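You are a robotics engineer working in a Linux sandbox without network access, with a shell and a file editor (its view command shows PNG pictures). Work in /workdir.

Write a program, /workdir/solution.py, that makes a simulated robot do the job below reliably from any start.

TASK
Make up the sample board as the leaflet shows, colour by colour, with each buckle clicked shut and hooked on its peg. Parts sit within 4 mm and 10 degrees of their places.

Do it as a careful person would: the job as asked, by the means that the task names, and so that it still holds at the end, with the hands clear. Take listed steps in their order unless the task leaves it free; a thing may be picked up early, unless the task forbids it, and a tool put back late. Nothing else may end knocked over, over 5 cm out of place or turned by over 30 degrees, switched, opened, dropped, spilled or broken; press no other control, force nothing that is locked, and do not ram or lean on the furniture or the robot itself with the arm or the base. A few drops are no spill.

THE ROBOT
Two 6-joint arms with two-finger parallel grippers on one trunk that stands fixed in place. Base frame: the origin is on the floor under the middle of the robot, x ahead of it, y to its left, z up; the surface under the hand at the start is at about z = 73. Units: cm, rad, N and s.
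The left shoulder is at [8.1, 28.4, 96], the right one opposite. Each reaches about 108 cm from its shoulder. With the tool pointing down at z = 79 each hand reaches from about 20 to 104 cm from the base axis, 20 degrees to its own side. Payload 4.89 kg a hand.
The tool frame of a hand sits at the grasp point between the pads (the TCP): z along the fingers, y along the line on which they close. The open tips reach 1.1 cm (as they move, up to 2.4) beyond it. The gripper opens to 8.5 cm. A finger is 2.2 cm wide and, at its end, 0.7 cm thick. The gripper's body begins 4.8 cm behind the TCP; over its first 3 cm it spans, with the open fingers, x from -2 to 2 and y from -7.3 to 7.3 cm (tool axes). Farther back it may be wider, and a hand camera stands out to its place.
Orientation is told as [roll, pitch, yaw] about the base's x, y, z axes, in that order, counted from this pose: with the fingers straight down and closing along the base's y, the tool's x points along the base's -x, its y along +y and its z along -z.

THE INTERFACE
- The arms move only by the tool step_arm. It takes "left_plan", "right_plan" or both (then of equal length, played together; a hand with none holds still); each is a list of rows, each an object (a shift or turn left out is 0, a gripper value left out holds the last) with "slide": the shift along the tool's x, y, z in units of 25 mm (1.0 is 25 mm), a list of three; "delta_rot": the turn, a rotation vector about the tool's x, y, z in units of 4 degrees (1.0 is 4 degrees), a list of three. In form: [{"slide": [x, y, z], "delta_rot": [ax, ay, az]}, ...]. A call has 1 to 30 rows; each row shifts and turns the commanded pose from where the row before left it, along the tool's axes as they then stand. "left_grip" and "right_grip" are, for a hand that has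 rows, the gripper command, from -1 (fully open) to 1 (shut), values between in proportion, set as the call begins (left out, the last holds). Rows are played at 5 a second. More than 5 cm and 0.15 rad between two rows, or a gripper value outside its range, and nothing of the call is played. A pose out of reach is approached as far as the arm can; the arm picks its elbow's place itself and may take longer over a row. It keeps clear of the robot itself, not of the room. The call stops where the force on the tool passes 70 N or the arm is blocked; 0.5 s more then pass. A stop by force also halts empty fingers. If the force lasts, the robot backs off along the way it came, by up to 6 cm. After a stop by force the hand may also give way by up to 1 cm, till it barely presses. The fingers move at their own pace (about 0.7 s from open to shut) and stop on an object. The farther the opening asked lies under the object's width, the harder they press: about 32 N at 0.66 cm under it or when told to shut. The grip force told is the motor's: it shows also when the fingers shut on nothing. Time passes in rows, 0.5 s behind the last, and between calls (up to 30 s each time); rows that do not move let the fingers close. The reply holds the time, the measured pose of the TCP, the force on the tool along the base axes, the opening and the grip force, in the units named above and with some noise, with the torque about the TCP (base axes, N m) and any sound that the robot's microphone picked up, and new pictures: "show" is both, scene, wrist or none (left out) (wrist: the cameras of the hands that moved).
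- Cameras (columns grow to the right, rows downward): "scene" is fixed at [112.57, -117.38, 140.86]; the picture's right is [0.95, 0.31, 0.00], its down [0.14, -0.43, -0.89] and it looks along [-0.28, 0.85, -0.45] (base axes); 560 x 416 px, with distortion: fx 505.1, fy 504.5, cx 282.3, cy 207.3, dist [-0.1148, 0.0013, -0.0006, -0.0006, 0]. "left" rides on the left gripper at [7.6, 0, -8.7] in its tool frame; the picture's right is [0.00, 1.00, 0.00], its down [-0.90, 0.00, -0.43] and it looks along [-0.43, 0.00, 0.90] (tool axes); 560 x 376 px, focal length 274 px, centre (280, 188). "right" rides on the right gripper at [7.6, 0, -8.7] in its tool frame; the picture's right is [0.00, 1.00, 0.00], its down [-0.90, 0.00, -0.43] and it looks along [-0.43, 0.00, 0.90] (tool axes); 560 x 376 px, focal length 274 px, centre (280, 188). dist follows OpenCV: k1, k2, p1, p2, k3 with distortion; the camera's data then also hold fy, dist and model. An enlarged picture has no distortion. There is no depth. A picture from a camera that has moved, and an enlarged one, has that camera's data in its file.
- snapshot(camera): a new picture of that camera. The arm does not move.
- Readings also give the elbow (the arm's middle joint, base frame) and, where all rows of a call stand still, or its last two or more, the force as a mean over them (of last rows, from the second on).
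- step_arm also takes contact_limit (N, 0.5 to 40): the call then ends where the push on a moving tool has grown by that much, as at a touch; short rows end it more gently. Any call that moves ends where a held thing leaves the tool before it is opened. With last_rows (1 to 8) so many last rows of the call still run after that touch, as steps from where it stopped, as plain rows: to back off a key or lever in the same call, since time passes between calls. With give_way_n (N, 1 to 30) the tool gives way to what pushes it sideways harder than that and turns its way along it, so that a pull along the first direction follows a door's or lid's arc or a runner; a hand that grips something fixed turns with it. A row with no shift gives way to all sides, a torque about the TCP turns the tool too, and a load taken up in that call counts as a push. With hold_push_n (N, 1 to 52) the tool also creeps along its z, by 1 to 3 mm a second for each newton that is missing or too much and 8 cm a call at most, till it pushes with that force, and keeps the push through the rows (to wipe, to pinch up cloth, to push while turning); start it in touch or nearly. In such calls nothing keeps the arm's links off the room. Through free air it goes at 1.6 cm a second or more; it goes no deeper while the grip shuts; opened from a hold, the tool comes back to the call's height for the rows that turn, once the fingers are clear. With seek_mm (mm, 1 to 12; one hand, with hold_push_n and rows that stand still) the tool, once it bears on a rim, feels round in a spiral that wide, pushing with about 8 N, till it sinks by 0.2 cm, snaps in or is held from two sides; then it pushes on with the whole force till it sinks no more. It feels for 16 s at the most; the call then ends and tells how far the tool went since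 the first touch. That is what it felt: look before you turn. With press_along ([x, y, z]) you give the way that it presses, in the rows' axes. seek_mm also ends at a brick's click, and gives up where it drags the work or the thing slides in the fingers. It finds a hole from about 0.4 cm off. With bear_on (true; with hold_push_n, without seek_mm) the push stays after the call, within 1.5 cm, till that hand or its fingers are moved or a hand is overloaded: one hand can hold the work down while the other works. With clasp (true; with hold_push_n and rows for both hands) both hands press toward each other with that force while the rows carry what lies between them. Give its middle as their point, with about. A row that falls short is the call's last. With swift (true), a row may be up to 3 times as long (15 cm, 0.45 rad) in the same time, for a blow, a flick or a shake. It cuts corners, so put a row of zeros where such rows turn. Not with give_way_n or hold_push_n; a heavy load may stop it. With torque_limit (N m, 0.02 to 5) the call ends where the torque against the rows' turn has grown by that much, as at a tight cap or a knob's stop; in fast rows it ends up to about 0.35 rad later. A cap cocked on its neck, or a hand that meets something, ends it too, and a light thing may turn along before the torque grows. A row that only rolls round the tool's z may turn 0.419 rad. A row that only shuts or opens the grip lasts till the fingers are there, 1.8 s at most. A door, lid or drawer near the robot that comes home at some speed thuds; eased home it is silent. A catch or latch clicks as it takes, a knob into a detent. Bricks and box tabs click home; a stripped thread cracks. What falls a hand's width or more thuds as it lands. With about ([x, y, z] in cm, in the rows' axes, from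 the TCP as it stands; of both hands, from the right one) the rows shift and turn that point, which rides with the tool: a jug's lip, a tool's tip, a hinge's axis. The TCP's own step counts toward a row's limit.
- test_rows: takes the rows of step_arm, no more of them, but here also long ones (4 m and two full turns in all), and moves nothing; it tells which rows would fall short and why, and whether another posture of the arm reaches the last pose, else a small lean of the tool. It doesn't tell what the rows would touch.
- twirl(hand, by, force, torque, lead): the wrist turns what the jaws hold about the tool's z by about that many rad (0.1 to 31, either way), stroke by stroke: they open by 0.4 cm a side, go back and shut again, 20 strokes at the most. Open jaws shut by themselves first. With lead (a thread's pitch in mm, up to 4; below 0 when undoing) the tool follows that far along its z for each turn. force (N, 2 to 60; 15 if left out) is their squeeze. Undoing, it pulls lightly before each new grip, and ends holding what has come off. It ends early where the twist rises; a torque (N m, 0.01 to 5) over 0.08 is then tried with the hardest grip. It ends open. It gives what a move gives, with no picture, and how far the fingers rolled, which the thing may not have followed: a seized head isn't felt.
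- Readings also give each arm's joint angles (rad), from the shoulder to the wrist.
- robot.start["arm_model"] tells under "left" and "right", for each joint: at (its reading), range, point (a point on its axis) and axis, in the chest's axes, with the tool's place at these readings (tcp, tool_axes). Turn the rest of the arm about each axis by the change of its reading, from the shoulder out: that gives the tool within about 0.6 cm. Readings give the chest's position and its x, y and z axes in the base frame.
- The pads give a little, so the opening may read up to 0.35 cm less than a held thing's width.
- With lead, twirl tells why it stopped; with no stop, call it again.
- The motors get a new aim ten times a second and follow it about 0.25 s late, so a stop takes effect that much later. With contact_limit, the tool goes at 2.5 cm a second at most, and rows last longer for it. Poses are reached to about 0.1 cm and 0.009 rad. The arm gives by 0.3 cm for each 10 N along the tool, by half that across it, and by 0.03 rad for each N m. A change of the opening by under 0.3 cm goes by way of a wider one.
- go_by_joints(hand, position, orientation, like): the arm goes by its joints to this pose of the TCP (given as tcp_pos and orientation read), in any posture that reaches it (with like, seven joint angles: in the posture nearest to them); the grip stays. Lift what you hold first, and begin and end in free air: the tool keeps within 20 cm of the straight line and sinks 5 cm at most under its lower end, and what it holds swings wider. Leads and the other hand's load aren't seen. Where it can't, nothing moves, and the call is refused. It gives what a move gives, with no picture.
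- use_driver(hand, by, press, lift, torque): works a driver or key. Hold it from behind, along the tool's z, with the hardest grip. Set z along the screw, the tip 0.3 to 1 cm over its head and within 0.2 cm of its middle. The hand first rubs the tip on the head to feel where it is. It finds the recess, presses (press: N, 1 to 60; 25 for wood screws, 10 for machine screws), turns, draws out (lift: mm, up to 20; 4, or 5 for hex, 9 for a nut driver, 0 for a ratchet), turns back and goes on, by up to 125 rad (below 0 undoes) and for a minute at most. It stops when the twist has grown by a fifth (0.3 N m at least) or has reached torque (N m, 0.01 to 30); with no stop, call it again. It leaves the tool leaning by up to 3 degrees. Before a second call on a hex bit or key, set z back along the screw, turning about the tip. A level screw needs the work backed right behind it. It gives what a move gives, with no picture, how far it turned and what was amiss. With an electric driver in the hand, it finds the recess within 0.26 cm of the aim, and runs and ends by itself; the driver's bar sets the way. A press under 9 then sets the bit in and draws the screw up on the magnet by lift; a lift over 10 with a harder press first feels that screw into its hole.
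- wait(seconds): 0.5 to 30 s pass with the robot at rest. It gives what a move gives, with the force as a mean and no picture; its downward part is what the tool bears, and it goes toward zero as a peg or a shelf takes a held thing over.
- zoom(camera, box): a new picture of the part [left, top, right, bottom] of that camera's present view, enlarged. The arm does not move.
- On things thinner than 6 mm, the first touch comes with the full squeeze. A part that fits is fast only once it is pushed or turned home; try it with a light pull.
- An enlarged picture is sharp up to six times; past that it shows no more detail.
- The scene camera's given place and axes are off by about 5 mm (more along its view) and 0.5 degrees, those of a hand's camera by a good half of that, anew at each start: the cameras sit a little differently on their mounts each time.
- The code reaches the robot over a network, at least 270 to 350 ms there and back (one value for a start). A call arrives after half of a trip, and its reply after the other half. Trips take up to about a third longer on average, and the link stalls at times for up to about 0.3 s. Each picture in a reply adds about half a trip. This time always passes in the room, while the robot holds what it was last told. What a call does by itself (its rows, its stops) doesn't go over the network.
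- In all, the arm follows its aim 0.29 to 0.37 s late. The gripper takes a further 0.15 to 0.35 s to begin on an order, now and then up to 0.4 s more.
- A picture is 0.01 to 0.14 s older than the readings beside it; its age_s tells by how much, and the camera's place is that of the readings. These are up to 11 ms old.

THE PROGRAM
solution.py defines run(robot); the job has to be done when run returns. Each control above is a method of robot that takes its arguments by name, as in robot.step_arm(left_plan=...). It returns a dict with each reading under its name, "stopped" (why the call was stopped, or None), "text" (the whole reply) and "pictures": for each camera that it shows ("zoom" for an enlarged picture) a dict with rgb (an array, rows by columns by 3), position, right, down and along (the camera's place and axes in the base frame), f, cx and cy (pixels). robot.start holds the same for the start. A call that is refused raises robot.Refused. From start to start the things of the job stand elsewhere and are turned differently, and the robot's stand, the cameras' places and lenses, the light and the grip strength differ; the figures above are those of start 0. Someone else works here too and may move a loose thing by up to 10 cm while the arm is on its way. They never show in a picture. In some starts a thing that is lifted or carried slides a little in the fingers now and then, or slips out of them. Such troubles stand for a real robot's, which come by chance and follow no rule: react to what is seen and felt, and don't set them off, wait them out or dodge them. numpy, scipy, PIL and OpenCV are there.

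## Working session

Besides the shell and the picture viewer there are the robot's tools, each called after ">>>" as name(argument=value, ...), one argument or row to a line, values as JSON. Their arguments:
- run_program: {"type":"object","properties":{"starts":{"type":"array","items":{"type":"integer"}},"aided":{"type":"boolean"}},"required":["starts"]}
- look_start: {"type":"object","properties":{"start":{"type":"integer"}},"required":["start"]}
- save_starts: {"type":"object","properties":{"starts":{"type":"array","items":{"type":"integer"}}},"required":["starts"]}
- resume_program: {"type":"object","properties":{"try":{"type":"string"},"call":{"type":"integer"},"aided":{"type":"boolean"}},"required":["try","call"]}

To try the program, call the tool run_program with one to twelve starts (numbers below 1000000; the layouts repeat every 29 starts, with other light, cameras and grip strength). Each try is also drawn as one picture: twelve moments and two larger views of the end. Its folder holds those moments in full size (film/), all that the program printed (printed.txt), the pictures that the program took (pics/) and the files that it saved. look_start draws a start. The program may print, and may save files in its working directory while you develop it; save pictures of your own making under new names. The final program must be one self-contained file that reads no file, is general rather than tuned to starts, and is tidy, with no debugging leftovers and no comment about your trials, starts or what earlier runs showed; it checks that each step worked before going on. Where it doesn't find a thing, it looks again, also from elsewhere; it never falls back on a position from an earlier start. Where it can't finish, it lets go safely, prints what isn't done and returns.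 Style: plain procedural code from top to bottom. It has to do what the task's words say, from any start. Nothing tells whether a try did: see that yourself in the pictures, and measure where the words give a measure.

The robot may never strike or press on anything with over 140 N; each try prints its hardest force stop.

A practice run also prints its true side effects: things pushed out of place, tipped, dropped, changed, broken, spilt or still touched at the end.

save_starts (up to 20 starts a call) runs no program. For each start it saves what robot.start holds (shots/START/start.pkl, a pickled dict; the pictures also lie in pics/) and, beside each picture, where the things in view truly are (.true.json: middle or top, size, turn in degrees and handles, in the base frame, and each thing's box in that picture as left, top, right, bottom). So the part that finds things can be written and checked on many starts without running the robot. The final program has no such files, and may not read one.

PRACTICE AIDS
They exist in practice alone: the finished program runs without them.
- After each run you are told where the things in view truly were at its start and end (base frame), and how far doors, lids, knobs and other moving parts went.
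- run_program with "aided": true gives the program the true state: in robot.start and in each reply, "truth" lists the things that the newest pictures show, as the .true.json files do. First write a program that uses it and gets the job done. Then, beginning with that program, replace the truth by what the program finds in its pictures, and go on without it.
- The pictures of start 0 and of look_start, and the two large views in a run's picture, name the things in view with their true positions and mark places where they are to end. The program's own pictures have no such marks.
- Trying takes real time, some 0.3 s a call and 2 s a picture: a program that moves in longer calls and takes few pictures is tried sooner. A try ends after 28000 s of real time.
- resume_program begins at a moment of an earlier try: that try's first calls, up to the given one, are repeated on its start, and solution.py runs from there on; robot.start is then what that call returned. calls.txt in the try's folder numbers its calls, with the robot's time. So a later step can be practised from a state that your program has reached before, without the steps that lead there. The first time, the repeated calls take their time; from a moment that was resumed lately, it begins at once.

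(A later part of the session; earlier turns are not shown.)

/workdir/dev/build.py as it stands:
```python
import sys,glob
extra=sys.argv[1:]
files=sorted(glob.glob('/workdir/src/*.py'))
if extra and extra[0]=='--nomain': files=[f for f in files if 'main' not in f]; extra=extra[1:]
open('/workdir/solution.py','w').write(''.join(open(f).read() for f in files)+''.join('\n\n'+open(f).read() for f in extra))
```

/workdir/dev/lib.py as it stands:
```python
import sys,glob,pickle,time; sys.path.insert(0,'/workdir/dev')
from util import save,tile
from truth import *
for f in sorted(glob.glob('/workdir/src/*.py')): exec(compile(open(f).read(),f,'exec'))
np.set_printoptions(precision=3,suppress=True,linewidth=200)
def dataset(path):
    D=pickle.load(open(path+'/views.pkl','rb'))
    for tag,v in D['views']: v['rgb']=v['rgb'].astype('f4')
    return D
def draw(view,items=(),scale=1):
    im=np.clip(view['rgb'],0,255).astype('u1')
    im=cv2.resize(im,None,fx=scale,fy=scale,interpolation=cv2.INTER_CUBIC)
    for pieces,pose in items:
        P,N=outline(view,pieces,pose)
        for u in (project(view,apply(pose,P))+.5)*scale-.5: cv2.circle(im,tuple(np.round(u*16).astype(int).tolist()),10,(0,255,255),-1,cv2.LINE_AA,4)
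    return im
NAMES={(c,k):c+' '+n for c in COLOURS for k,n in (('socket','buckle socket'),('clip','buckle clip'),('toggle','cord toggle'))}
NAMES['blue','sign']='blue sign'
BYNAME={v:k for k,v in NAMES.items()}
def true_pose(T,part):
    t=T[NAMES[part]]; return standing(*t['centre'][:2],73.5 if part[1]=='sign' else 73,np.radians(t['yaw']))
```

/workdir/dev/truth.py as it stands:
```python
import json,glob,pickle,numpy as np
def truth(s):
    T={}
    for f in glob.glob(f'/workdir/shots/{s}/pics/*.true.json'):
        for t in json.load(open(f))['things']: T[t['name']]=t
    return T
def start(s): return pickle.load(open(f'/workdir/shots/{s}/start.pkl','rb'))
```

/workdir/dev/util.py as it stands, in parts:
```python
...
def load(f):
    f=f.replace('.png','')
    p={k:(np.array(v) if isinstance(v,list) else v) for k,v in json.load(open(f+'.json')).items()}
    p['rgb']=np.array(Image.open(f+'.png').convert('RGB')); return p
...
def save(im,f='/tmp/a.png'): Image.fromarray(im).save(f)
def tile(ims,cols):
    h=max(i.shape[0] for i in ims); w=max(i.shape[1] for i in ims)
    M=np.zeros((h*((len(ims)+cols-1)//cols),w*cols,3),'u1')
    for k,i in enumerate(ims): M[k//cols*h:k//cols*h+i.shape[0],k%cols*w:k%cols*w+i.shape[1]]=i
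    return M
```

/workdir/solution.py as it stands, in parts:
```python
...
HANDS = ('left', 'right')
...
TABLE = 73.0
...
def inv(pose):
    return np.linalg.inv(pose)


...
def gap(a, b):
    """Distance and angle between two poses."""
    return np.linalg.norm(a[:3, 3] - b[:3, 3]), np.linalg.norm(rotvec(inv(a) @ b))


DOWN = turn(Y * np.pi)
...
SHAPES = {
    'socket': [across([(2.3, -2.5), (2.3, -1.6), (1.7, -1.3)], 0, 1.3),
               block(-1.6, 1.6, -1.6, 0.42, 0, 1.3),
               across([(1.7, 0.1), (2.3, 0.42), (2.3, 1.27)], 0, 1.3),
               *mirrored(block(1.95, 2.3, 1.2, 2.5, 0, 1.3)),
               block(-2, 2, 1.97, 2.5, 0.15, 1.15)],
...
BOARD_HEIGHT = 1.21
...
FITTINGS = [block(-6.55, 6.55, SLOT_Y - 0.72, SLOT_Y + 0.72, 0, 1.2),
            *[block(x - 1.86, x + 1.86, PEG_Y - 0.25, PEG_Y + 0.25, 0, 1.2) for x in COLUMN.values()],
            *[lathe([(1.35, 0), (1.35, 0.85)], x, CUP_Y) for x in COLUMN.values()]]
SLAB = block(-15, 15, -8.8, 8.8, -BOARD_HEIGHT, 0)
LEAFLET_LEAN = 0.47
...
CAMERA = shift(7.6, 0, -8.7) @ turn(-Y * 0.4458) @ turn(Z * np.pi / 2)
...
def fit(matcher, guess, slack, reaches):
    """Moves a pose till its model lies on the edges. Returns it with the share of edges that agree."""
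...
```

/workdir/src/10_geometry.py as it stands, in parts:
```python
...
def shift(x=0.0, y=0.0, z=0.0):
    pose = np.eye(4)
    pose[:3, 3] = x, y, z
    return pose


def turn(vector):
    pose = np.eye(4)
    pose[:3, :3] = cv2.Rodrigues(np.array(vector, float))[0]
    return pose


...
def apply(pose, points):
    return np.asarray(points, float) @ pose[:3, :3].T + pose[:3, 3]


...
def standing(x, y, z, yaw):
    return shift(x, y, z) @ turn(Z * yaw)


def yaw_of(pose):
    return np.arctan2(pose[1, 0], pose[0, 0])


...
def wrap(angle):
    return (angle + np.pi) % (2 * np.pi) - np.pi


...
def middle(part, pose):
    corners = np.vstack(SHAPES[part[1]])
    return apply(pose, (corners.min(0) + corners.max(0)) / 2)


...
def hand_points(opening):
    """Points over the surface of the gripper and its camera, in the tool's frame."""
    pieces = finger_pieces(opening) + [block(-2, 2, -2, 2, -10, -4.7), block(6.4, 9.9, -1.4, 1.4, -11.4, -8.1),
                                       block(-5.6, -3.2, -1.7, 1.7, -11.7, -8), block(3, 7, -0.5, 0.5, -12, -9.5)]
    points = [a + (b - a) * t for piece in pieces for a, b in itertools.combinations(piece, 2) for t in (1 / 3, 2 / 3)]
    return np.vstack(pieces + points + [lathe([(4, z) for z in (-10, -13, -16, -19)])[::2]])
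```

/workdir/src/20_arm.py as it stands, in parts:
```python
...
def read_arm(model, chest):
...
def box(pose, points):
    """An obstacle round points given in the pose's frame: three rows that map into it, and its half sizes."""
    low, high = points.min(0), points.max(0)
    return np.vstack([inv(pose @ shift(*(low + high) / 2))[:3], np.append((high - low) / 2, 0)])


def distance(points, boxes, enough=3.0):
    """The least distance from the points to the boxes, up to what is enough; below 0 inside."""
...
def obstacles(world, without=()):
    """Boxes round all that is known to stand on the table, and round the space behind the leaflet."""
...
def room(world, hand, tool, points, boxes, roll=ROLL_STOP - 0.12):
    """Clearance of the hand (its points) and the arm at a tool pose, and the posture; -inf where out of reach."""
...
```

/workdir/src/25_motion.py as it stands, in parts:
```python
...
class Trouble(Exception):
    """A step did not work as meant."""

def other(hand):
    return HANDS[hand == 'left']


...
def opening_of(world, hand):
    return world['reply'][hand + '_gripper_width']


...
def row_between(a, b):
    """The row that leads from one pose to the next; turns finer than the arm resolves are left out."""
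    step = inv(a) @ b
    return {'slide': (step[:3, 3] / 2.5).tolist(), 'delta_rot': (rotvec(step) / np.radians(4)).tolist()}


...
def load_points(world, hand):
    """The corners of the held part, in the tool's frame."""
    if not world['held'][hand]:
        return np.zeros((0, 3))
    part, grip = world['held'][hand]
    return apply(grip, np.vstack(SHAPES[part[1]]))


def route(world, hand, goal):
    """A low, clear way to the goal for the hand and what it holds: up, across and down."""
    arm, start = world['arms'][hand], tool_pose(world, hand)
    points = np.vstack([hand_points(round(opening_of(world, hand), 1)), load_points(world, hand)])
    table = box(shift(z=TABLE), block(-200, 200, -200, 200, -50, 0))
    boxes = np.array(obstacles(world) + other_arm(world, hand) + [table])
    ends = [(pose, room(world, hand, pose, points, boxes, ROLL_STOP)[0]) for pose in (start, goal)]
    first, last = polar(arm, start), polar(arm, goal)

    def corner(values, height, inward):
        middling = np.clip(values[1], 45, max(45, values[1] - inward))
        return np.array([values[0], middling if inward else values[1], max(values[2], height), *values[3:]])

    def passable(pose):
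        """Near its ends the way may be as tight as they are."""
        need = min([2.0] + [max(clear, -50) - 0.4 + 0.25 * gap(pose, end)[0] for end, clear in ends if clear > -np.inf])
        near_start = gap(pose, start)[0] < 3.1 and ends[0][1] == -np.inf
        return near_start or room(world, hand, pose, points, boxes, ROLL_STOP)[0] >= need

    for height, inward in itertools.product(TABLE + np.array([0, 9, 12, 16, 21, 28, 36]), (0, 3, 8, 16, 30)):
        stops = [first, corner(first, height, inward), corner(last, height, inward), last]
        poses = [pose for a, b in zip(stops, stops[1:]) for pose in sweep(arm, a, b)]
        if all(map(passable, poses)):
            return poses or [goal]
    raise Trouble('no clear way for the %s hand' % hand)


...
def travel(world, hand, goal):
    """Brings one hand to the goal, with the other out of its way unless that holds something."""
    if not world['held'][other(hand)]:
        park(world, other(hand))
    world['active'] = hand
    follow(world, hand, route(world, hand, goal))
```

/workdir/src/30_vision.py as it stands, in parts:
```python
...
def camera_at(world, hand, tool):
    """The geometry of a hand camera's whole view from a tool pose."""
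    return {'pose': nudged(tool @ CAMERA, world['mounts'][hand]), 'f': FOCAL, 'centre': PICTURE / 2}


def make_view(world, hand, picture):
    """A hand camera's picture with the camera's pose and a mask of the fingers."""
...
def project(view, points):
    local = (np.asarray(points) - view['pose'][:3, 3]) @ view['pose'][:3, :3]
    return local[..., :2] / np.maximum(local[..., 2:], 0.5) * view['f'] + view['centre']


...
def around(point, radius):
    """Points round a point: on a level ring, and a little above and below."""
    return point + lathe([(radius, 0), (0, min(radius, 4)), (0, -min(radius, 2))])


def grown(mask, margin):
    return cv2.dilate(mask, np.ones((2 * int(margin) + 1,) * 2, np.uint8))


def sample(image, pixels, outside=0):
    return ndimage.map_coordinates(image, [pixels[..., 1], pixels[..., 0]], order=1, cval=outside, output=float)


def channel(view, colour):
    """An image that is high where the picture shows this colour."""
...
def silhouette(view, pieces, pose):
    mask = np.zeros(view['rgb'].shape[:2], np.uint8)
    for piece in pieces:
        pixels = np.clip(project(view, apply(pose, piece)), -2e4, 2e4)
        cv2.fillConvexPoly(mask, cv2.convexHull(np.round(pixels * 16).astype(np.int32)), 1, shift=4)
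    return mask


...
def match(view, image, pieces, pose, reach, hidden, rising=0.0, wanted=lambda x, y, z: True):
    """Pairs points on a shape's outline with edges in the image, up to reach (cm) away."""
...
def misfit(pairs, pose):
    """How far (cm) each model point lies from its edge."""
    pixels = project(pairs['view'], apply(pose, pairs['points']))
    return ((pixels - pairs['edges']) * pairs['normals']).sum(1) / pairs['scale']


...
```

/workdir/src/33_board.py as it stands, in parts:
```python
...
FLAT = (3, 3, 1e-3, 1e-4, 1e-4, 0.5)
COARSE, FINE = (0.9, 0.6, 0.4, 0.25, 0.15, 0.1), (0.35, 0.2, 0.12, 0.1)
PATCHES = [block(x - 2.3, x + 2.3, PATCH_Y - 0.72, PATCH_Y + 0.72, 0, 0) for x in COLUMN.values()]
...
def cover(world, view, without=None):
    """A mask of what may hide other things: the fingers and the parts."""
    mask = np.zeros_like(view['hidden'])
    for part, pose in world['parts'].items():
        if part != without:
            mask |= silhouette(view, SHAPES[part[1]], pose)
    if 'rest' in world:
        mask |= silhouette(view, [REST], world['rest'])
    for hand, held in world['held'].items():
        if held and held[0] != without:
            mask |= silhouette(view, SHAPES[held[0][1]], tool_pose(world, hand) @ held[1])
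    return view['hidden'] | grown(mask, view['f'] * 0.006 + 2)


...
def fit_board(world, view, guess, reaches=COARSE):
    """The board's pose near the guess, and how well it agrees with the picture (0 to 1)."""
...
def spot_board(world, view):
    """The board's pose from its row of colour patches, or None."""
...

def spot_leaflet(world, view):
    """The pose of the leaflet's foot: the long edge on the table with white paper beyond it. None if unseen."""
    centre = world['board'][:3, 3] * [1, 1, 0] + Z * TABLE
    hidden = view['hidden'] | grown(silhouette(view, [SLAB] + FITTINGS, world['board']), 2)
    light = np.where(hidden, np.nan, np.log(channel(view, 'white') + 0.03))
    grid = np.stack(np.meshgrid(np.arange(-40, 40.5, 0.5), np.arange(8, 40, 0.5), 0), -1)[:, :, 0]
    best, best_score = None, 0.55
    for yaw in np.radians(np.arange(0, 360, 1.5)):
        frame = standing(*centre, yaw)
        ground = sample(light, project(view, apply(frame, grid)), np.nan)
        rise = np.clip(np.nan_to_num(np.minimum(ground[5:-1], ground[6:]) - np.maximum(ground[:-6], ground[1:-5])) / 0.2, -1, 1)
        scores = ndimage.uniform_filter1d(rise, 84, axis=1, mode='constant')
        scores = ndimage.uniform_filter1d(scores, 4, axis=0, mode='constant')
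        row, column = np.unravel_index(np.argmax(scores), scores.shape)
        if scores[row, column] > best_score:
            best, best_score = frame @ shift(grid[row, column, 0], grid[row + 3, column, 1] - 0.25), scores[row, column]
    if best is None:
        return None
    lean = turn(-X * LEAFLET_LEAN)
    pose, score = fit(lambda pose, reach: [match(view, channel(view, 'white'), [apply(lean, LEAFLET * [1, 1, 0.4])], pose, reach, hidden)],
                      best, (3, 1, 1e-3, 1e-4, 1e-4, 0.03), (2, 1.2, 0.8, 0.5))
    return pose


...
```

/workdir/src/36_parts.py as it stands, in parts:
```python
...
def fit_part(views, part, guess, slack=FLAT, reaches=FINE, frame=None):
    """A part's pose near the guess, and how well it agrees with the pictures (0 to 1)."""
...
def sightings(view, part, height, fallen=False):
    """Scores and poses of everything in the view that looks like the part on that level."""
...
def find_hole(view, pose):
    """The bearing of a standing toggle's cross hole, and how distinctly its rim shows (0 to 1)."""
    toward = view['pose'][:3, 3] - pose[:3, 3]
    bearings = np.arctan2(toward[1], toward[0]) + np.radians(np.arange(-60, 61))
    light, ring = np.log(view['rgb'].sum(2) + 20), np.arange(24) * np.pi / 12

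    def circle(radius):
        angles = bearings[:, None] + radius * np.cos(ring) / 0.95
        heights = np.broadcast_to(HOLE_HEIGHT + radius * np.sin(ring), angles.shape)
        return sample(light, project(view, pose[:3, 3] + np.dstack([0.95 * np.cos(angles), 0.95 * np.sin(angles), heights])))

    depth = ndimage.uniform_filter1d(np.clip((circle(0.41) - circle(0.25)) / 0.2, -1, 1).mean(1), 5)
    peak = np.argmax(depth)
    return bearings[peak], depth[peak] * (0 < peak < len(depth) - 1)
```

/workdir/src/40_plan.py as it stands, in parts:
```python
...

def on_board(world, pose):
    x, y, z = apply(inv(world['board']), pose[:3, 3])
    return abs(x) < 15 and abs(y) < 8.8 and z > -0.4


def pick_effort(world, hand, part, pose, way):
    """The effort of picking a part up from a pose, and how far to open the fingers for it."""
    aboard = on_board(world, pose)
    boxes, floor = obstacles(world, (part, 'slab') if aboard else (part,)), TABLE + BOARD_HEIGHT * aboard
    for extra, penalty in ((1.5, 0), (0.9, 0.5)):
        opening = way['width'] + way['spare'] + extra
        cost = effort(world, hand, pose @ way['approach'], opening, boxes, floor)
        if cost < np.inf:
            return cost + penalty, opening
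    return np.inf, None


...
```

```bash
cd /workdir; python3 - <<'E'
p='src/36_parts.py'; s=open(p).read()
s=s.replace('''    depth = ndimage.uniform_filter1d(np.clip((circle(0.41) - circle(0.25)) / 0.2, -1, 1).mean(1), 5)
    peak = np.argmax(depth)
    return bearings[peak], depth[peak] * (0 < peak < len(depth) - 1)
''','''    depth = np.clip((circle(0.41) - circle(0.25)) / 0.2, -1, 1).mean(1)
    peak = depth > depth.max() - 0.2
    return bearings[peak].mean(), depth.max() * (not peak[0] and not peak[-1])
''')
open(p,'w').write(s)
E
OMP_NUM_THREADS=1 python3 /tmp/t.py | grep toggle | awk '$6>0.5{printf "%s/%s ",$4,$6}'
cat > src/45_look.py <<'E'


# ---------------------------------------------------------------- looking round

def bearing_to(world, hand, point):
    return np.arctan2(*(point - world['arms'][hand]['base'])[1::-1])


def reach_to(world, hand, point):
    return np.linalg.norm((point - world['arms'][hand]['base'])[:2])


def viewpoint(target, span, bearing, tilt, roll):
    """The tool pose from which the camera, span away, sees the target clear of the fingers."""
    sight = turn(Z * bearing) @ turn(-Y * tilt)
    tool = sight @ turn(Z * roll) @ turn(Y * 0.21) @ DOWN
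    return shift(*target + sight[:3, 2] * span - (tool @ CAMERA)[:3, 3]) @ tool


def look_at(world, target, radius, span, tilt, bearing=None, roll=0.0, hands=None, subject=None):
    """An enlarged view round the target, from as near to the wanted distance and side as a hand can get."""
    boxes, screens = np.array(obstacles(world)), np.array(obstacles(world, (subject, 'slab')))
    options = []
    for hand, lean, swing, farther in itertools.product(hands or world['hands'], (0, -0.15, 0.15, 0.3, 0.5, 0.7),
                                                        np.arange(-9, 10) / 3, (0, 6, 14, 25)):
        side = (bearing_to(world, hand, target) if bearing is None else bearing) + swing
        cost = (3 * abs(lean) + abs(swing) * (1 if bearing is None else 2.5) + farther / 10
                + 0.4 * (hand != world['active']) + reach_to(world, hand, target) / 40)
        options.append((cost, hand, span + farther, side, tilt + lean))
    refusals = 0
    for _, hand, *placing in sorted(options):
        tool = viewpoint(target, *placing, roll)
        points = np.vstack([hand_points(round(opening_of(world, hand), 1)), load_points(world, hand)])
        clear, state = room(world, hand, tool, points, boxes)
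        if clear < 2.5 or state['bend'] < 0.35 or apply(tool, points)[:, 2].min() < TABLE + 8.5:
            continue
        sight = np.linspace(target, (tool @ CAMERA)[:3, 3], 40)
        if distance(sight[np.linalg.norm(sight - target, axis=1) > 0.6 * radius], screens) > 0.5:
            try:
                travel(world, hand, tool)
                return take_view(world, hand, around(target, radius))
            except NoWay:
                refusals += 1
        if refusals > 8:
            break
    raise NoWay('no hand can get a view of the place')


def look_out(world, hand, bearing, radius):
    """A wide view from high above the table."""
    base = world['arms'][hand]['base']
    travel(world, hand, standing(*base[:2], TABLE + 38, bearing) @ shift(radius) @ turn(-Y * 0.45) @ DOWN)
    return take_view(world, hand)


def move_board(world, pose):
    """Takes the board's new pose; what is seated on it moves along."""
    for part in world['seated']:
        world['parts'][part] = pose @ inv(world['board']) @ world['parts'][part]
    world['board'] = pose


def find_board(world):
    """Finds the board in the first pictures or else by looking round, and with it the hands that can work there."""
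    first = [make_view(world, hand, world['reply']['pictures'][hand]) for hand in HANDS]
    later = (look_out(world, *lookout) for lookout in (('right', 0.45, 50), ('left', 0, 50), ('left', -0.6, 50),
                                                       ('right', -0.1, 50), ('left', 0.6, 38), ('right', -0.6, 38),
                                                       ('right', 0.3, 32), ('left', -0.3, 32)))
    for view in itertools.chain(first, later):
        pose = spot_board(world, view)
        if pose is not None:
            world['board'] = pose
            nearest, second = sorted(HANDS, key=lambda hand: reach_to(world, hand, pose[:3, 3]))
            world['hands'] = [nearest] + [second] * int(reach_to(world, second, pose[:3, 3]) < 96)
            return
    raise Trouble('the board is nowhere to be seen')


def find_leaflet(world):
    """Finds the leaflet behind the board, to keep clear of it. Returns the view that shows it."""
    for swing, hand in itertools.product((0, 0.3, -0.3), world['hands']):
        centre = world['board'][:3, 3]
        view = look_out(world, hand, bearing_to(world, hand, centre) + swing, np.clip(reach_to(world, hand, centre) - 30, 32, 54))
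        pose = spot_leaflet(world, view)
        if pose is not None:
            world['leaflet'] = pose
            return view
    raise Trouble('the leaflet is nowhere to be seen')


def refind_board(world, hands=None):
    """Looks at the whole board from above, takes its pose and returns the view."""
    for radius, span, tilt in ((19, 32, 0.25), (27, 42, 0.35), (36, 46, 0.6)):
        view = look_at(world, world['board'][:3, 3], radius, span, tilt, hands=hands)
        pose = spot_board(world, view)
        if pose is not None:
            move_board(world, pose)
            move_board(world, fit_board(world, view, pose, FINE)[0])
            return view
    raise Trouble('the board is no longer to be seen')


def calibrate_camera(world, hand):
    """Views the board from four sides to learn how the hand's camera sits."""
    for _ in range(4):
        views = [refind_board(world, [hand])]
        centre = world['board'][:3, 3]
        for tilt, swing, roll in ((0.3, 0, 1.4), (0.8, 0.5, 0), (0.3, 0, -1.4)):
            views.append(look_at(world, centre, 15, 30, tilt, bearing_to(world, hand, centre) + swing, roll, [hand]))
        before = world['board'], world['mounts'][hand]
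        if calibrate(world, hand, views) < 0.05:
            return
        world['board'], world['mounts'][hand] = before
    raise Trouble('the views of the %s camera do not agree' % hand)


def masked(world, view, part=None):
    """The view with the other parts and the leaflet hidden too."""
    leaflet = silhouette(view, [LEAFLET], world['leaflet'] @ turn(-X * LEAFLET_LEAN))
    return {**view, 'hidden': cover(world, view, part) | leaflet * (part is None)}


def scan(world, view, parts, dropped=False):
    """Notes where the view shows any of these parts: as they stood on the table or, once dropped, lying anyhow."""
    free = masked(world, view)
    on_table = {**free, 'hidden': free['hidden'] | grown(silhouette(view, [SLAB] + FITTINGS, world['board']), 1)}
    on_slab = {**free, 'hidden': free['hidden'] | grown(silhouette(view, PATCHES, world['board']), 3)}
    found = []
    for part in parts:
        places = [(on_table, TABLE + 0.5 * (part == SIGN), False)]
        if dropped:
            places += [(on_slab, TABLE + BOARD_HEIGHT, False)]
            places += [(on_table, TABLE, True), (on_slab, TABLE + BOARD_HEIGHT, True)] * (part[1] in ('toggle', 'sign'))
        for seen, height, fallen in places:
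            found += [(score + 0.15 * (part == SIGN), part, pose) for score, pose in sightings(seen, part, height, fallen)
                      if on_board(world, middle(part, pose) * [1, 1, 0] + Z * (TABLE + 2)) == (seen is on_slab)]
    for score, part, pose in sorted(found, key=lambda entry: -entry[0]):
        others = [box(known, np.vstack(SHAPES[near[1]])) for near, known in world['parts'].items()]
        if score > 0.55 and part not in world['parts'] and distance(middle(part, pose)[None], others) > 0.6:
            world['parts'][part] = pose
            world['unsure'].add(part)


def forget(world, part):
    """Notes that a part is not where it was thought to be."""
    if part in world['parts']:
        world['last'][part] = middle(part, world['parts'].pop(part))
    world['seated'].discard(part)


def missing(world):
    held = [held[0] for held in world['held'].values() if held]
    return [part for part in PARTS if part not in world['parts'] and part not in held and part not in world['given_up']]


def confirm(world, part):
    """Looks closely at a part; a toggle is seen from the side till its hole shows. Forgets a part that is not there."""
    pose = world['parts'][part]
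    upright_toggle = part[1] == 'toggle' and pose[2, 2] > 0.9
    radius, tilt = {'toggle': (3, 0.85 if upright_toggle else 0.3), 'sign': (8, 0.6)}.get(part[1], (5, 0.25))
    bearing = None
    if part == SIGN and pose[2, 2] > 0.9:
        outward = bearing_to(world, world['hands'][0], pose[:3, 3])
        bearing = outward + wrap(2 * (yaw_of(pose) + np.pi / 2 - outward)) / 2
    for swing in (1.2, -2.3, 0.6, 1.2):
        view = masked(world, look_at(world, middle(part, pose), radius, 16 + 2 * radius, tilt, bearing, subject=part), part)
        bearing = np.arctan2(*(pose - view['pose'])[1::-1, 3]) + swing
        fitted, score = fit_part([view], part, pose, FLAT, COARSE[1:])
        hole, depth = find_hole(view, fitted) if upright_toggle else (None, 1)
        if score > (0.4 if part == SIGN else 0.6) and depth > 0.7:
            world['parts'][part] = standing(*fitted[:3, 3], hole + np.pi / 2) if upright_toggle else fitted
            world['unsure'].discard(part)
            return
        if score < 0.25:
            break
    forget(world, part)


def find_parts(world):
    """Looks for the missing parts: first where they were last, then all round the board, closer and from aside."""
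    table = shift(*world['board'][:2, 3], TABLE) @ turn(Z * yaw_of(world['leaflet']))
    places = [(point * [1, 1, 0] + Z * TABLE, radius, 20 + radius, tilt, True)
              for radius, tilt in ((13, 0.15), (19, 0.55)) for part, point in world['last'].items() if part in missing(world)]
    places += [(apply(table, (x, y, 0)), 17, 40, 0.25, bool(world['last']))
               for x, y in ((28, 7), (28, -17), (0, -17), (-28, -17), (-28, 7), (0, 7))]
    places += [(apply(table, (x, y, 0)), 14, 33, 0.5, True)
               for y, xs in ((-7, range(-42, 43, 21)), (14, range(42, -43, -21)), (-28, range(-42, 43, 21))) for x in xs]
    for point, radius, span, tilt, dropped in places:
        if not missing(world):
            break
        try:
            scan(world, look_at(world, point, radius, span, tilt), missing(world), dropped)
            for part in [part for part in world['unsure'] if part[0] == 'black' and part in world['parts']]:
                confirm(world, part)
        except NoWay:
            continue
E
python3 - <<'E'
p='/workdir/src/25_motion.py'; s=open(p).read()
s=s.replace('''def other(hand):''','''class NoWay(Trouble):
    """No clear way leads to a goal; the hand has not moved."""


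def other(hand):''').replace("raise Trouble('no clear way for","raise NoWay('no clear way for")
s=s.replace('''    """The row that leads from one pose to the next; turns finer than the arm resolves are left out."""
''','')
open(p,'w').write(s)
p='/workdir/src/40_plan.py'; s=open(p).read()
s=s.replace('''def on_board(world, pose):
    x, y, z = apply(inv(world['board']), pose[:3, 3])''','''def on_board(world, point):
    x, y, z = apply(inv(world['board']), point)''').replace("aboard = on_board(world, pose)","aboard = on_board(world, pose[:3, 3])")
open(p,'w').write(s)
p='/workdir/src/33_board.py'; s=open(p).read()
s=s.replace("    if 'rest' in world:\n        mask","    if 'rest' in world and without != SIGN:\n        mask")
open(p,'w').write(s)
E
cat > dev/stage1.py <<'E'
import time,pickle
def run(robot):
    r=robot.start; T={t['name']:t for t in r['truth']}
    world={'robot':robot,'reply':r,'parts':{},'held':dict.fromkeys(HANDS),'mounts':{h:np.zeros(6) for h in HANDS},'active':None,
       'seated':set(),'unsure':set(),'given_up':set(),'last':{},
       'arms':{h:read_arm(r['arm_model'][h],np.array(r['chest position'])) for h in HANDS}}
    global take_view,calibrate
    tv=take_view; cal=calibrate; V=[]
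    def take_view(w,h,p=None):
        v=tv(w,h,p); V.append(({**v,'rgb':np.round(v['rgb']).astype('u1')},pickle.loads(pickle.dumps({k:x for k,x in w.items() if k not in('robot','reply')})))); return v
    def calibrate(w,h,vs):
        e=cal(w,h,vs); print('cal',h,round(e,3),w['board'][:2,3].round(2),np.degrees(yaw_of(w['board'])).round(2),w['mounts'][h].round(3)); return e
    try:
        find_board(world); print(len(V),world['hands'])
        view=find_leaflet(world); print(len(V),'leaflet',world['leaflet'][:2,3].round(1),np.degrees(yaw_of(world['leaflet'])).round(1))
        for h in world['hands']: calibrate_camera(world,h)
        view['pose']=camera_at(world,view['hand'],view['tool'])['pose']
        q=spot_leaflet(world,view); world['leaflet']=q; print(len(V),'leaflet',(q@shift(0,6.7))[:2,3].round(1),np.degrees(yaw_of(q)).round(1))
        find_parts(world); print(len(V),'missing',missing(world),'t',world['reply']['clock'])
        for p in PARTS:
            if p in world['unsure'] and p[1] in('toggle','sign') and p in world['parts']: confirm(world,p)
        out=[]
        for (c,k),P in world['parts'].items():
            t=T.get(c+' '+{'socket':'buckle socket','clip':'buckle clip','toggle':'cord toggle','sign':'sign'}[k])
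            if t: out.append('%s%s %.1f/%d'%(c[:3],k[0],np.linalg.norm(P[:2,3]-t['centre'][:2]),(np.degrees(yaw_of(P))-t['yaw']+90)%180-90))
        print(len(V),*out)
    finally:
        pickle.dump({'views':V,'truth':T},open('views.pkl','wb'))
E
python3 dev/build.py --nomain dev/stage1.py
```

```text
2/1.0 -1/1.0 1/0.98 -1/1.0 0/0.97 -1/0.93 3/0.94 1/1.0 0/0.87 
```

>>> run_program(
  starts=[0,3,10,19],
  aided=true,
)

```text
start 0: the program crashed; ended at 117 s after 45 calls; force stops 0; side effects: as roll2 was pushed out of place; samples leaflet is still touched; picture: runs/013_start0/film.png
truly, at the start (base frame, cm): sample board middle [86.1, -3.4, 74.2], turned -47.0 degrees; red buckle socket middle [105.7, -31.5, 73.6], turned -60.0 degrees; red cord toggle middle [81.3, -22.1, 74.7], turned -133.0 degrees; yellow buckle socket middle [64.8, 8.7, 73.6], turned -55.0 degrees; yellow cord toggle middle [76.9, -23.2, 74.7], turned -127.0 degrees; green buckle socket middle [107.3, -22.4, 73.6], turned -58.0 degrees; green cord toggle middle [54.5, 18.4, 74.7], turned -88.0 degrees; black buckle socket middle [63.9, 20.1, 73.6], turned -25.0 degrees; black cord toggle middle [94.4, -34.2, 74.7], turned 27.0 degrees; blue sign middle [75.8, 27.3, 76.5], turned 20.0 degrees; red buckle clip middle [66.1, -6.7, 73.6], turned -21.0 degrees; yellow buckle clip middle [86.5, -25.5, 73.6], turned -30.0 degrees; green buckle clip middle [56.2, 1.5, 73.6], turned -65.0 degrees; black buckle clip middle [96.6, -26.9, 73.6], turned -35.0 degrees; green webbing roll middle [84.4, 38.4, 76.7], turned 45.0 degrees; sign rest middle [75.8, 27.3, 73.7], turned 20.0 degrees
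truly, at the end (base frame, cm): sample board middle [85.8, -3.7, 74.2], turned -49.0 degrees; red buckle socket middle [105.7, -31.5, 73.6], turned -60.0 degrees; red cord toggle middle [81.3, -22.1, 74.7], turned -133.0 degrees; yellow buckle socket middle [64.8, 8.7, 73.6], turned -55.0 degrees; yellow cord toggle middle [76.9, -23.2, 74.7], turned -127.0 degrees; green buckle socket middle [107.3, -22.4, 73.6], turned -58.0 degrees; green cord toggle middle [54.5, 18.4, 74.7], turned -88.0 degrees; black buckle socket middle [63.9, 20.1, 73.6], turned -25.0 degrees; black cord toggle middle [94.4, -34.2, 74.7], turned 27.0 degrees; blue sign middle [75.8, 27.3, 76.5], turned 20.0 degrees; red buckle clip middle [66.1, -6.7, 73.6], turned -21.0 degrees; yellow buckle clip middle [86.5, -25.5, 73.6], turned -30.0 degrees; green buckle clip middle [56.2, 1.5, 73.6], turned -65.0 degrees; black buckle clip middle [96.6, -26.9, 73.6], turned -35.0 degrees; sample board leaflet middle [112.4, -6.2, 86.3], turned -49.0 degrees; sign rest middle [75.8, 27.3, 73.7], turned 20.0 degrees
0 ['right', 'left']
1 leaflet [121.9   7.4] -44.5
cal right 0.013 [86.07 -3.46] -47.43 [-0.226  0.279 -0.306  0.002  0.001  0.003]
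cal left 0.023 [86.06 -3.47] -47.3 [-0.092 -0.155 -0.551  0.006  0.001  0.003]
9 leaflet [126.9  12.1] -45.0
Traceback (most recent call last):
  File "solution.py", line 1191, in run
    find_parts(world); print(len(V),'missing',missing(world),'t',world['reply']['clock'])
    ~~~~~~~~~~^^^^^^^
  File "solution.py", line 1168, in find_parts
    confirm(world, part)
    ~~~~~~~^^^^^^^^^^^^^
  File "solution.py", line 1140, in confirm
    view = masked(world, look_at(world, middle(part, pose), radius, 16 + 2 * radius, tilt, bearing, subject=part), part)
                         ~~~~~~~^^^^^^^^^^^^^^^^^^^^^^^^^^^^^^^^^^^^^^^^^^^^^^^^^^^^^^^^^^^^^^^^^^^^^^^^^^^^^^^^^
  File "solution.py", line 1014, in look_at
    travel(world, hand, tool)
    ~~~~~~^^^^^^^^^^^^^^^^^^^
  File "solution.py", line 404, in travel
    follow(world, hand, route(world, hand, goal))
    ~~~~~~^^^^^^^^^^^^^^^^^^^^^^^^^^^^^^^^^^^^^^^
  File "solution.py", line 303, in follow
    raise Trouble('the %s hand fell short of its goal' % hand)
<run_path>.Trouble: the left hand fell short of its goal

start 3: the program ran to its end; ended at 159 s after 73 calls; force stops 0; side effects: none; picture: runs/013_start3/film.png
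truly, at the start (base frame, cm): sample board middle [74.5, 48.5, 74.2], turned 7.0 degrees; red buckle socket middle [106.8, 53.5, 73.6], turned 39.0 degrees; red cord toggle middle [70.7, 31.6, 74.7], turned -106.0 degrees; yellow buckle socket middle [52.3, 56.4, 73.6], turned -4.0 degrees; yellow cord toggle middle [51.9, 41.2, 74.7], turned 81.0 degrees; green buckle socket middle [96.8, 58.3, 73.6], turned 6.0 degrees; green cord toggle middle [39.6, 31.1, 74.7], turned 109.0 degrees; black buckle socket middle [37.1, 50.1, 73.6], turned 12.0 degrees; black cord toggle middle [47.8, 50.3, 74.7], turned -143.0 degrees; blue sign middle [41.9, 60.2, 76.5], turned 59.0 degrees; red buckle clip middle [53.8, 47.6, 73.6], turned -7.0 degrees; yellow buckle clip middle [95.4, 47.1, 73.6], turned 8.0 degrees; green buckle clip middle [50.5, 32.0, 73.6], turned 36.0 degrees; black buckle clip middle [98.0, 32.3, 73.6], turned 11.0 degrees; sign rest middle [41.9, 60.2, 73.7], turned 59.0 degrees; green webbing roll middle [42.5, 81.8, 76.7], turned 90.0 degrees
truly, at the end (base frame, cm): sample board middle [74.5, 48.5, 74.2], turned 7.0 degrees; red buckle socket middle [106.8, 53.5, 73.6], turned 39.0 degrees; red cord toggle middle [70.7, 31.6, 74.7], turned -106.0 degrees; yellow buckle socket middle [52.3, 56.4, 73.6], turned -4.0 degrees; yellow cord toggle middle [51.9, 41.2, 74.7], turned 81.0 degrees; green buckle socket middle [96.8, 58.3, 73.6], turned 6.0 degrees; green cord toggle middle [39.6, 31.1, 74.7], turned 109.0 degrees; black buckle socket middle [37.1, 50.1, 73.6], turned 12.0 degrees; black cord toggle middle [47.8, 50.3, 74.7], turned -143.0 degrees; blue sign middle [41.9, 60.2, 76.5], turned 59.0 degrees; red buckle clip middle [53.8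, 47.6, 73.6], turned -7.0 degrees; yellow buckle clip middle [95.4, 47.1, 73.6], turned 8.0 degrees; green buckle clip middle [50.5, 32.0, 73.6], turned 36.0 degrees; black buckle clip middle [98.0, 32.3, 73.6], turned 11.0 degrees; sign rest middle [41.9, 60.2, 73.7], turned 59.0 degrees; green webbing roll middle [42.5, 81.8, 76.7], turned 90.0 degrees
0 ['left']
1 leaflet [80.4 67.7] -0.6
cal left 0.012 [74.53 48.43] 6.95 [-0.047 -0.313 -0.035  0.002  0.001 -0.001]
5 leaflet [78.9 74.2] -0.8
13 missing [] t 85.4
23 reds 0.1/0 gres 0.0/0 yelc 0.2/0 blac 0.0/0 redt 0.1/0 yelt 0.1/2 grec 0.1/0 gret 0.1/0 redc 0.1/0 blas 0.1/0 blat 0.0/-6 blus 0.0/0 yels 0.1/0

start 10: the program ran to its end; ended at 253 s after 110 calls; force stops 0; side effects: none; picture: runs/013_start10/film.png
truly, at the start (base frame, cm): sample board middle [87.9, -7.5, 74.2], turned 141.0 degrees; red buckle socket middle [110.6, -30.8, 73.6], turned -42.0 degrees; red cord toggle middle [87.7, -36.9, 74.7], turned -170.0 degrees; yellow buckle socket middle [73.1, 9.8, 73.6], turned -29.0 degrees; yellow cord toggle middle [102.6, -40.0, 74.7], turned 78.0 degrees; green buckle socket middle [108.4, -17.3, 73.6], turned -17.0 degrees; green cord toggle middle [75.6, -22.6, 74.7], turned 65.0 degrees; black buckle socket middle [65.9, 13.9, 73.6], turned -5.0 degrees; black cord toggle middle [90.5, -30.2, 74.7], turned 122.0 degrees; blue sign middle [77.3, 22.1, 76.5], turned -8.0 degrees; red buckle clip middle [69.9, -11.6, 73.6], turned -49.0 degrees; yellow buckle clip middle [103.4, -27.0, 73.6], turned -23.0 degrees; green buckle clip middle [61.7, -1.9, 73.6], turned -31.0 degrees; black buckle clip middle [96.1, -35.8, 73.6], turned -34.0 degrees; sign rest middle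 [77.3, 22.1, 73.7], turned -8.0 degrees; green webbing roll middle [87.9, 34.9, 76.7], turned 45.0 degrees
truly, at the end (base frame, cm): sample board middle [87.9, -7.5, 74.2], turned 141.0 degrees; red buckle socket middle [110.6, -30.8, 73.6], turned -42.0 degrees; red cord toggle middle [87.7, -36.9, 74.7], turned -170.0 degrees; yellow buckle socket middle [73.1, 9.8, 73.6], turned -29.0 degrees; yellow cord toggle middle [102.6, -40.0, 74.7], turned 78.0 degrees; green buckle socket middle [108.4, -17.3, 73.6], turned -17.0 degrees; green cord toggle middle [75.6, -22.6, 74.7], turned 65.0 degrees; black buckle socket middle [65.9, 13.9, 73.6], turned -5.0 degrees; black cord toggle middle [90.5, -30.2, 74.7], turned 122.0 degrees; blue sign middle [77.3, 22.1, 76.5], turned -8.0 degrees; red buckle clip middle [69.9, -11.6, 73.6], turned -49.0 degrees; yellow buckle clip middle [103.4, -27.0, 73.6], turned -23.0 degrees; green buckle clip middle [61.7, -1.9, 73.6], turned -31.0 degrees; black buckle clip middle [96.1, -35.8, 73.6], turned -34.0 degrees; sign rest middle [77.3, 22.1, 73.7], turned -8.0 degrees; green webbing roll middle [87.9, 34.9, 76.7], turned 45.0 degrees
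4 ['right', 'left']
5 leaflet [102.3  -0.7] -43.6
cal right 0.015 [87.92 -7.46] 140.71 [-0.229  0.144  0.05  -0.004 -0.005  0.   ]
cal left 0.012 [87.92 -7.48] 140.71 [-0.13  -0.011  0.397 -0.001 -0.     0.004]
13 leaflet [107.7   3.9] -43.6
26 missing [] t 212.4
32 reds 0.1/0 gres 0.0/0 yelc 0.1/0 blat 0.1/1 redt 0.1/0 blac 0.1/0 gret 0.1/-1 redc 0.2/0 blas 0.1/0 grec 0.0/0 blus 0.1/0 yels 0.2/0

start 19: the program ran to its end; ended at 128 s after 58 calls; force stops 0; side effects: none; picture: runs/013_start19/film.png
truly, at the start (base frame, cm): sample board middle [87.7, -12.4, 74.2], turned -86.0 degrees; red buckle socket middle [86.6, -44.2, 73.6], turned -82.0 degrees; red cord toggle middle [66.6, -29.8, 74.7], turned 124.0 degrees; yellow buckle socket middle [94.1, 8.0, 73.6], turned -103.0 degrees; yellow cord toggle middle [73.9, -23.7, 74.7], turned 4.0 degrees; green buckle socket middle [95.8, -39.3, 73.6], turned -91.0 degrees; green cord toggle middle [73.2, -8.1, 74.7], turned -34.0 degrees; black buckle socket middle [78.9, 20.9, 73.6], turned -84.0 degrees; black cord toggle middle [65.5, -6.9, 74.7], turned -180.0 degrees; blue sign middle [93.4, 16.0, 76.5], turned -28.0 degrees; red buckle clip middle [69.5, -1.4, 73.6], turned -80.0 degrees; yellow buckle clip middle [82.5, -35.4, 73.6], turned -105.0 degrees; green buckle clip middle [77.7, 10.2, 73.6], turned -62.0 degrees; black buckle clip middle [72.7, -42.5, 73.6], turned -107.0 degrees; sign rest middle [93.4, 16.0, 73.7], turned -28.0 degrees
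truly, at the end (base frame, cm): sample board middle [87.7, -12.4, 74.2], turned -86.0 degrees; red buckle socket middle [86.6, -44.2, 73.6], turned -82.0 degrees; red cord toggle middle [66.6, -29.8, 74.7], turned 124.0 degrees; yellow buckle socket middle [94.1, 8.0, 73.6], turned -103.0 degrees; yellow cord toggle middle [73.9, -23.7, 74.7], turned 4.0 degrees; green cord toggle middle [73.2, -8.1, 74.7], turned -34.0 degrees; black buckle socket middle [78.9, 20.9, 73.6], turned -84.0 degrees; black cord toggle middle [65.5, -6.9, 74.7], turned -180.0 degrees; blue sign middle [93.4, 16.0, 76.5], turned -28.0 degrees; red buckle clip middle [69.5, -1.4, 73.6], turned -80.0 degrees; yellow buckle clip middle [82.5, -35.4, 73.6], turned -105.0 degrees; green buckle clip middle [77.7, 10.2, 73.6], turned -62.0 degrees; black buckle clip middle [72.7, -42.5, 73.6], turned -107.0 degrees; sign rest middle [93.4, 16.0, 73.7], turned -28.0 degrees; sample board leaflet middle [110.8, -12.9, 86.3], turned -92.0 degrees; green webbing roll middle [116.8, 17.5, 76.7], turned 0.0 degrees
0 ['right']
1 leaflet [102.1 -12. ] -91.1
cal right 0.013 [ 87.74 -12.39] -85.74 [-0.107  0.011 -0.221  0.005 -0.005  0.003]
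5 leaflet [108.4 -12.9] -91.3
14 missing [] t 97.8
19 gres 0.1/0 yelc 0.1/0 reds 0.1/0 redt 0.1/0 blac 0.1/0 yelt 0.1/0 blat 0.1/0 grec 0.1/1 redc 0.1/0 gret 0.0/0 blas 0.1/0 yels 0.2/0 blus 0.0/0
```

```bash
cd /workdir; cat >> dev/lib.py <<'E'
def logged(path):
    D=pickle.load(open(glob.glob('/workdir/runs/'+path)[0]+'/views.pkl','rb'))
    for v,w in D['views']: v['rgb']=v['rgb'].astype('f4')
    return D
E
cat > /tmp/t.py <<'E'
import sys; sys.path.insert(0,'/workdir/dev')
from lib import *
ims=[]
for s,k in ((0,0),(3,0),(10,4),(19,0)):
    D=logged(f'013_start{s}'); v,w=D['views'][k]; q=spot_leaflet(w,v)
    ims.append(draw(v,[([LEAFLET],q@turn(-X*LEAFLET_LEAN)),([SLAB],w['board'])]))
save(tile(ims,2))
E
OMP_NUM_THREADS=1 python3 /tmp/t.py
```

```text
(no output)
```

View /tmp/a.png

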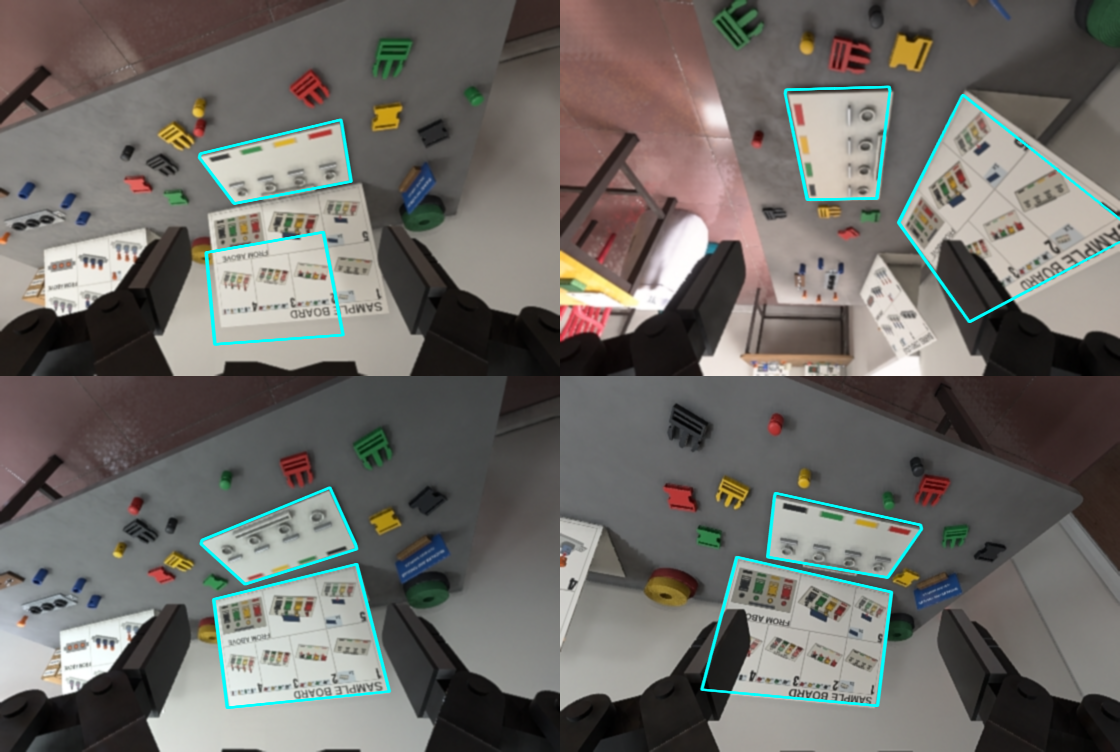

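```bash
cd /workdir; python3 - <<'E'
p='src/33_board.py'; s=open(p).read()
i=s.index('def spot_leaflet'); j=s.index('def calibrate')
s=s[:i]+'''def fit_leaflet(world, view, guess):
    """The pose of the leaflet's foot near the guess, and how well the leaflet's lower half agrees with the picture."""
    hidden = view['hidden'] | grown(silhouette(view, [SLAB], world['board']), 1)
    light, sheet = np.log(channel(view, 'white') + 0.03), apply(turn(-X * LEAFLET_LEAN), LEAFLET)
    pose = fit(lambda pose, reach: [match(view, light, [sheet], pose, reach, hidden, wanted=lambda x, y, z: z < 13)],
               guess, (3, 1, 1e-3, 1e-4, 1e-4, 0.03), (2.5, 1.8, 1.2, 0.8, 0.5))[0]
    shares = []
    for side in (lambda x, y, z: z < 0.1, lambda x, y, z: (x < -20.9) & (z < 13), lambda x, y, z: (x > 20.9) & (z < 13)):
        pairs = match(view, light, [sheet], pose, 0.6, hidden, wanted=side)
        pixels = project(view, apply(pose, pairs['points']))
        inner, outer = (sample(light, pixels + pairs['normals'] * step) for step in (-3, 3))
        shares.append(np.sum((inner > outer + 0.15) & (abs(misfit(pairs, pose)) < 0.4)) / max(len(pixels), 50))
    return pose, (shares[0] + max(shares[1:]) + min(shares[1:]) / 2) / 2.5


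def spot_leaflet(world, view):
    """The pose of the leaflet's foot, a long edge on the table with white paper beyond it. None if unseen."""
    centre = world['board'][:3, 3] * [1, 1, 0] + Z * TABLE
    hidden = view['hidden'] | silhouette(view, [SLAB], world['board'])
    light = np.where(hidden, np.nan, np.log(channel(view, 'white') + 0.03))
    grid = np.stack(np.meshgrid(np.arange(-40, 40.5, 0.5), np.arange(8, 36, 0.5), 0), -1)[:, :, 0]
    frames, scores = [standing(*centre, yaw) for yaw in np.radians(np.arange(0, 360, 1.5))], []
    for frame in frames:
        ground = sample(light, project(view, apply(frame, grid)), np.nan)
        scores.append(np.clip(np.nan_to_num(ground[3:] - ground[:-3]) / 0.3, -1, 1))
    scores = ndimage.uniform_filter(np.array(scores), (1, 2, 84), mode='constant')
    peaks = np.argwhere((scores == ndimage.maximum_filter(scores, (5, 7, 21))) & (scores > 0.25))
    fits = [fit_leaflet(world, view, frames[index] @ shift(*grid[row + 1, column]))
            for index, row, column in sorted(peaks.tolist(), key=lambda peak: -scores[tuple(peak)])[:12]]
    pose, score = max(fits, key=lambda entry: entry[1], default=(None, 0))
    return pose if score > 0.7 else None


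'''+s[j:]
open(p,'w').write(s)
E
cat > /tmp/t2.py <<'E'
import sys; sys.path.insert(0,'/workdir/dev')
from lib import *
import lib
fl=lib.fit_leaflet; S=[]
def f(*a):
    r=fl(*a); S.append(r); return r
lib.fit_leaflet=f
def rep(w,v):
    S.clear(); q=spot_leaflet(w,v); S.sort(key=lambda e:-e[1])
    if not S: return '-'
    b=S[0]; o=[e[1] for e in S if gap(e[0],b[0])[0]>3]
    m=apply(b[0],(0,6.7,0))
    return '%s(%.0f,%.0f,%.0f) %.2f/%.2f'%('' if q is not None else 'x',m[0],m[1],np.degrees(yaw_of(b[0])),b[1],max(o,default=0))
for s,k in ((0,0),(3,0),(10,4),(19,0)):
    D=logged(f'013_start{s}'); v,w=D['views'][k]; print(s,rep(w,v))
for s in range(29):
    d=start(s); T=truth(s); b=T['sample board']; B=standing(*b['centre'][:2],TABLE+BOARD_HEIGHT,np.radians(b['yaw']))
    out=[]
    for h in HANDS:
        w={'reply':d,'parts':{},'held':{h:None for h in HANDS},'mounts':{h:np.zeros(6) for h in HANDS},'board':B}
        v=make_view(w,h,d['pictures'][h]); out.append(rep(w,v))
    l=T.get('sample board leaflet')
    print(s,*out,(l['centre'][:2],l['yaw']) if l else '')
E
time OMP_NUM_THREADS=1 python3 /tmp/t2.py
```

```text
0 (102,7,-47) 0.85/0.47
3 (79,74,-1) 0.87/0.25
10 (107,4,-44) 0.98/0.69
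19 (109,-12,-92) 0.80/0.30
0 x(92,52,-45) 0.33/0.23 x(102,7,-46) 0.52/0.21 
1 x(66,8,53) 0.30/0.27 x(61,-50,134) 0.11/0.11 
2 x(57,13,49) 0.22/0.19 (94,-3,-45) 0.95/0.61 
3 (79,74,-1) 0.86/0.51 x(65,32,-173) 0.19/0.08 
4 (104,2,-43) 0.74/0.57 x(103,2,-43) 0.56/0.32 
5 (98,0,-45) 0.80/0.33 (97,0,-45) 0.86/0.29 
6 x(77,70,-2) 0.52/0.48 x(82,7,-170) 0.32/0.16 
7 x(101,10,-33) 0.51/0.24 x(93,6,-42) 0.66/0.27 
8 x(85,24,-22) 0.62/0.29 (103,8,-48) 0.80/0.40 
9 x(101,38,-52) 0.25/0.21 x(61,-43,127) 0.29/0.00 
10 x(119,7,-35) 0.50/0.38 x(100,-46,169) 0.43/0.27 
11 (104,9,-48) 0.79/0.45 x(105,9,-48) 0.58/0.22 
12 x(84,22,-26) 0.43/0.29 x(83,20,-47) 0.40/0.34 
13 (73,79,1) 0.81/0.38 x(70,36,180) 0.00/0.00 
14 (101,3,-46) 0.78/0.11 x(83,-65,131) 0.27/0.24 
15 x(99,5,-42) 0.65/0.32 x(100,6,-42) 0.48/0.31 
16 x(70,10,45) 0.48/0.44 (98,-0,-44) 0.92/0.23 
17 x(68,21,47) 0.30/0.20 x(50,-26,134) 0.12/0.11 
18 (101,8,-45) 0.78/0.35 (101,8,-45) 0.76/0.30 
19 x(106,29,8) 0.14/0.12 (109,-13,-92) 0.80/0.36 
20 x(57,21,58) 0.25/0.21 x(48,-26,137) 0.06/0.03 
21 (71,74,-0) 0.99/0.32 x(73,11,-157) 0.36/0.26 
22 (98,11,-44) 0.78/0.56 x(99,-32,-155) 0.36/0.19 
23 x(104,32,-46) 0.41/0.35 x(102,2,-42) 0.55/0.19 
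24 x(95,35,-42) 0.34/0.22 x(101,3,-48) 0.49/0.31 
25 x(57,6,93) 0.19/0.19 (96,3,-45) 0.85/0.21 
26 x(74,15,47) 0.35/0.29 x(79,-25,141) 0.21/0.20 
27 x(80,21,-33) 0.53/0.49 x(101,-38,-141) 0.33/0.13 
28 x(62,14,32) 0.33/0.31 x(82,-33,174) 0.48/0.33 
real	0m20.114s
user	0m19.298s
sys	0m0.348s
```

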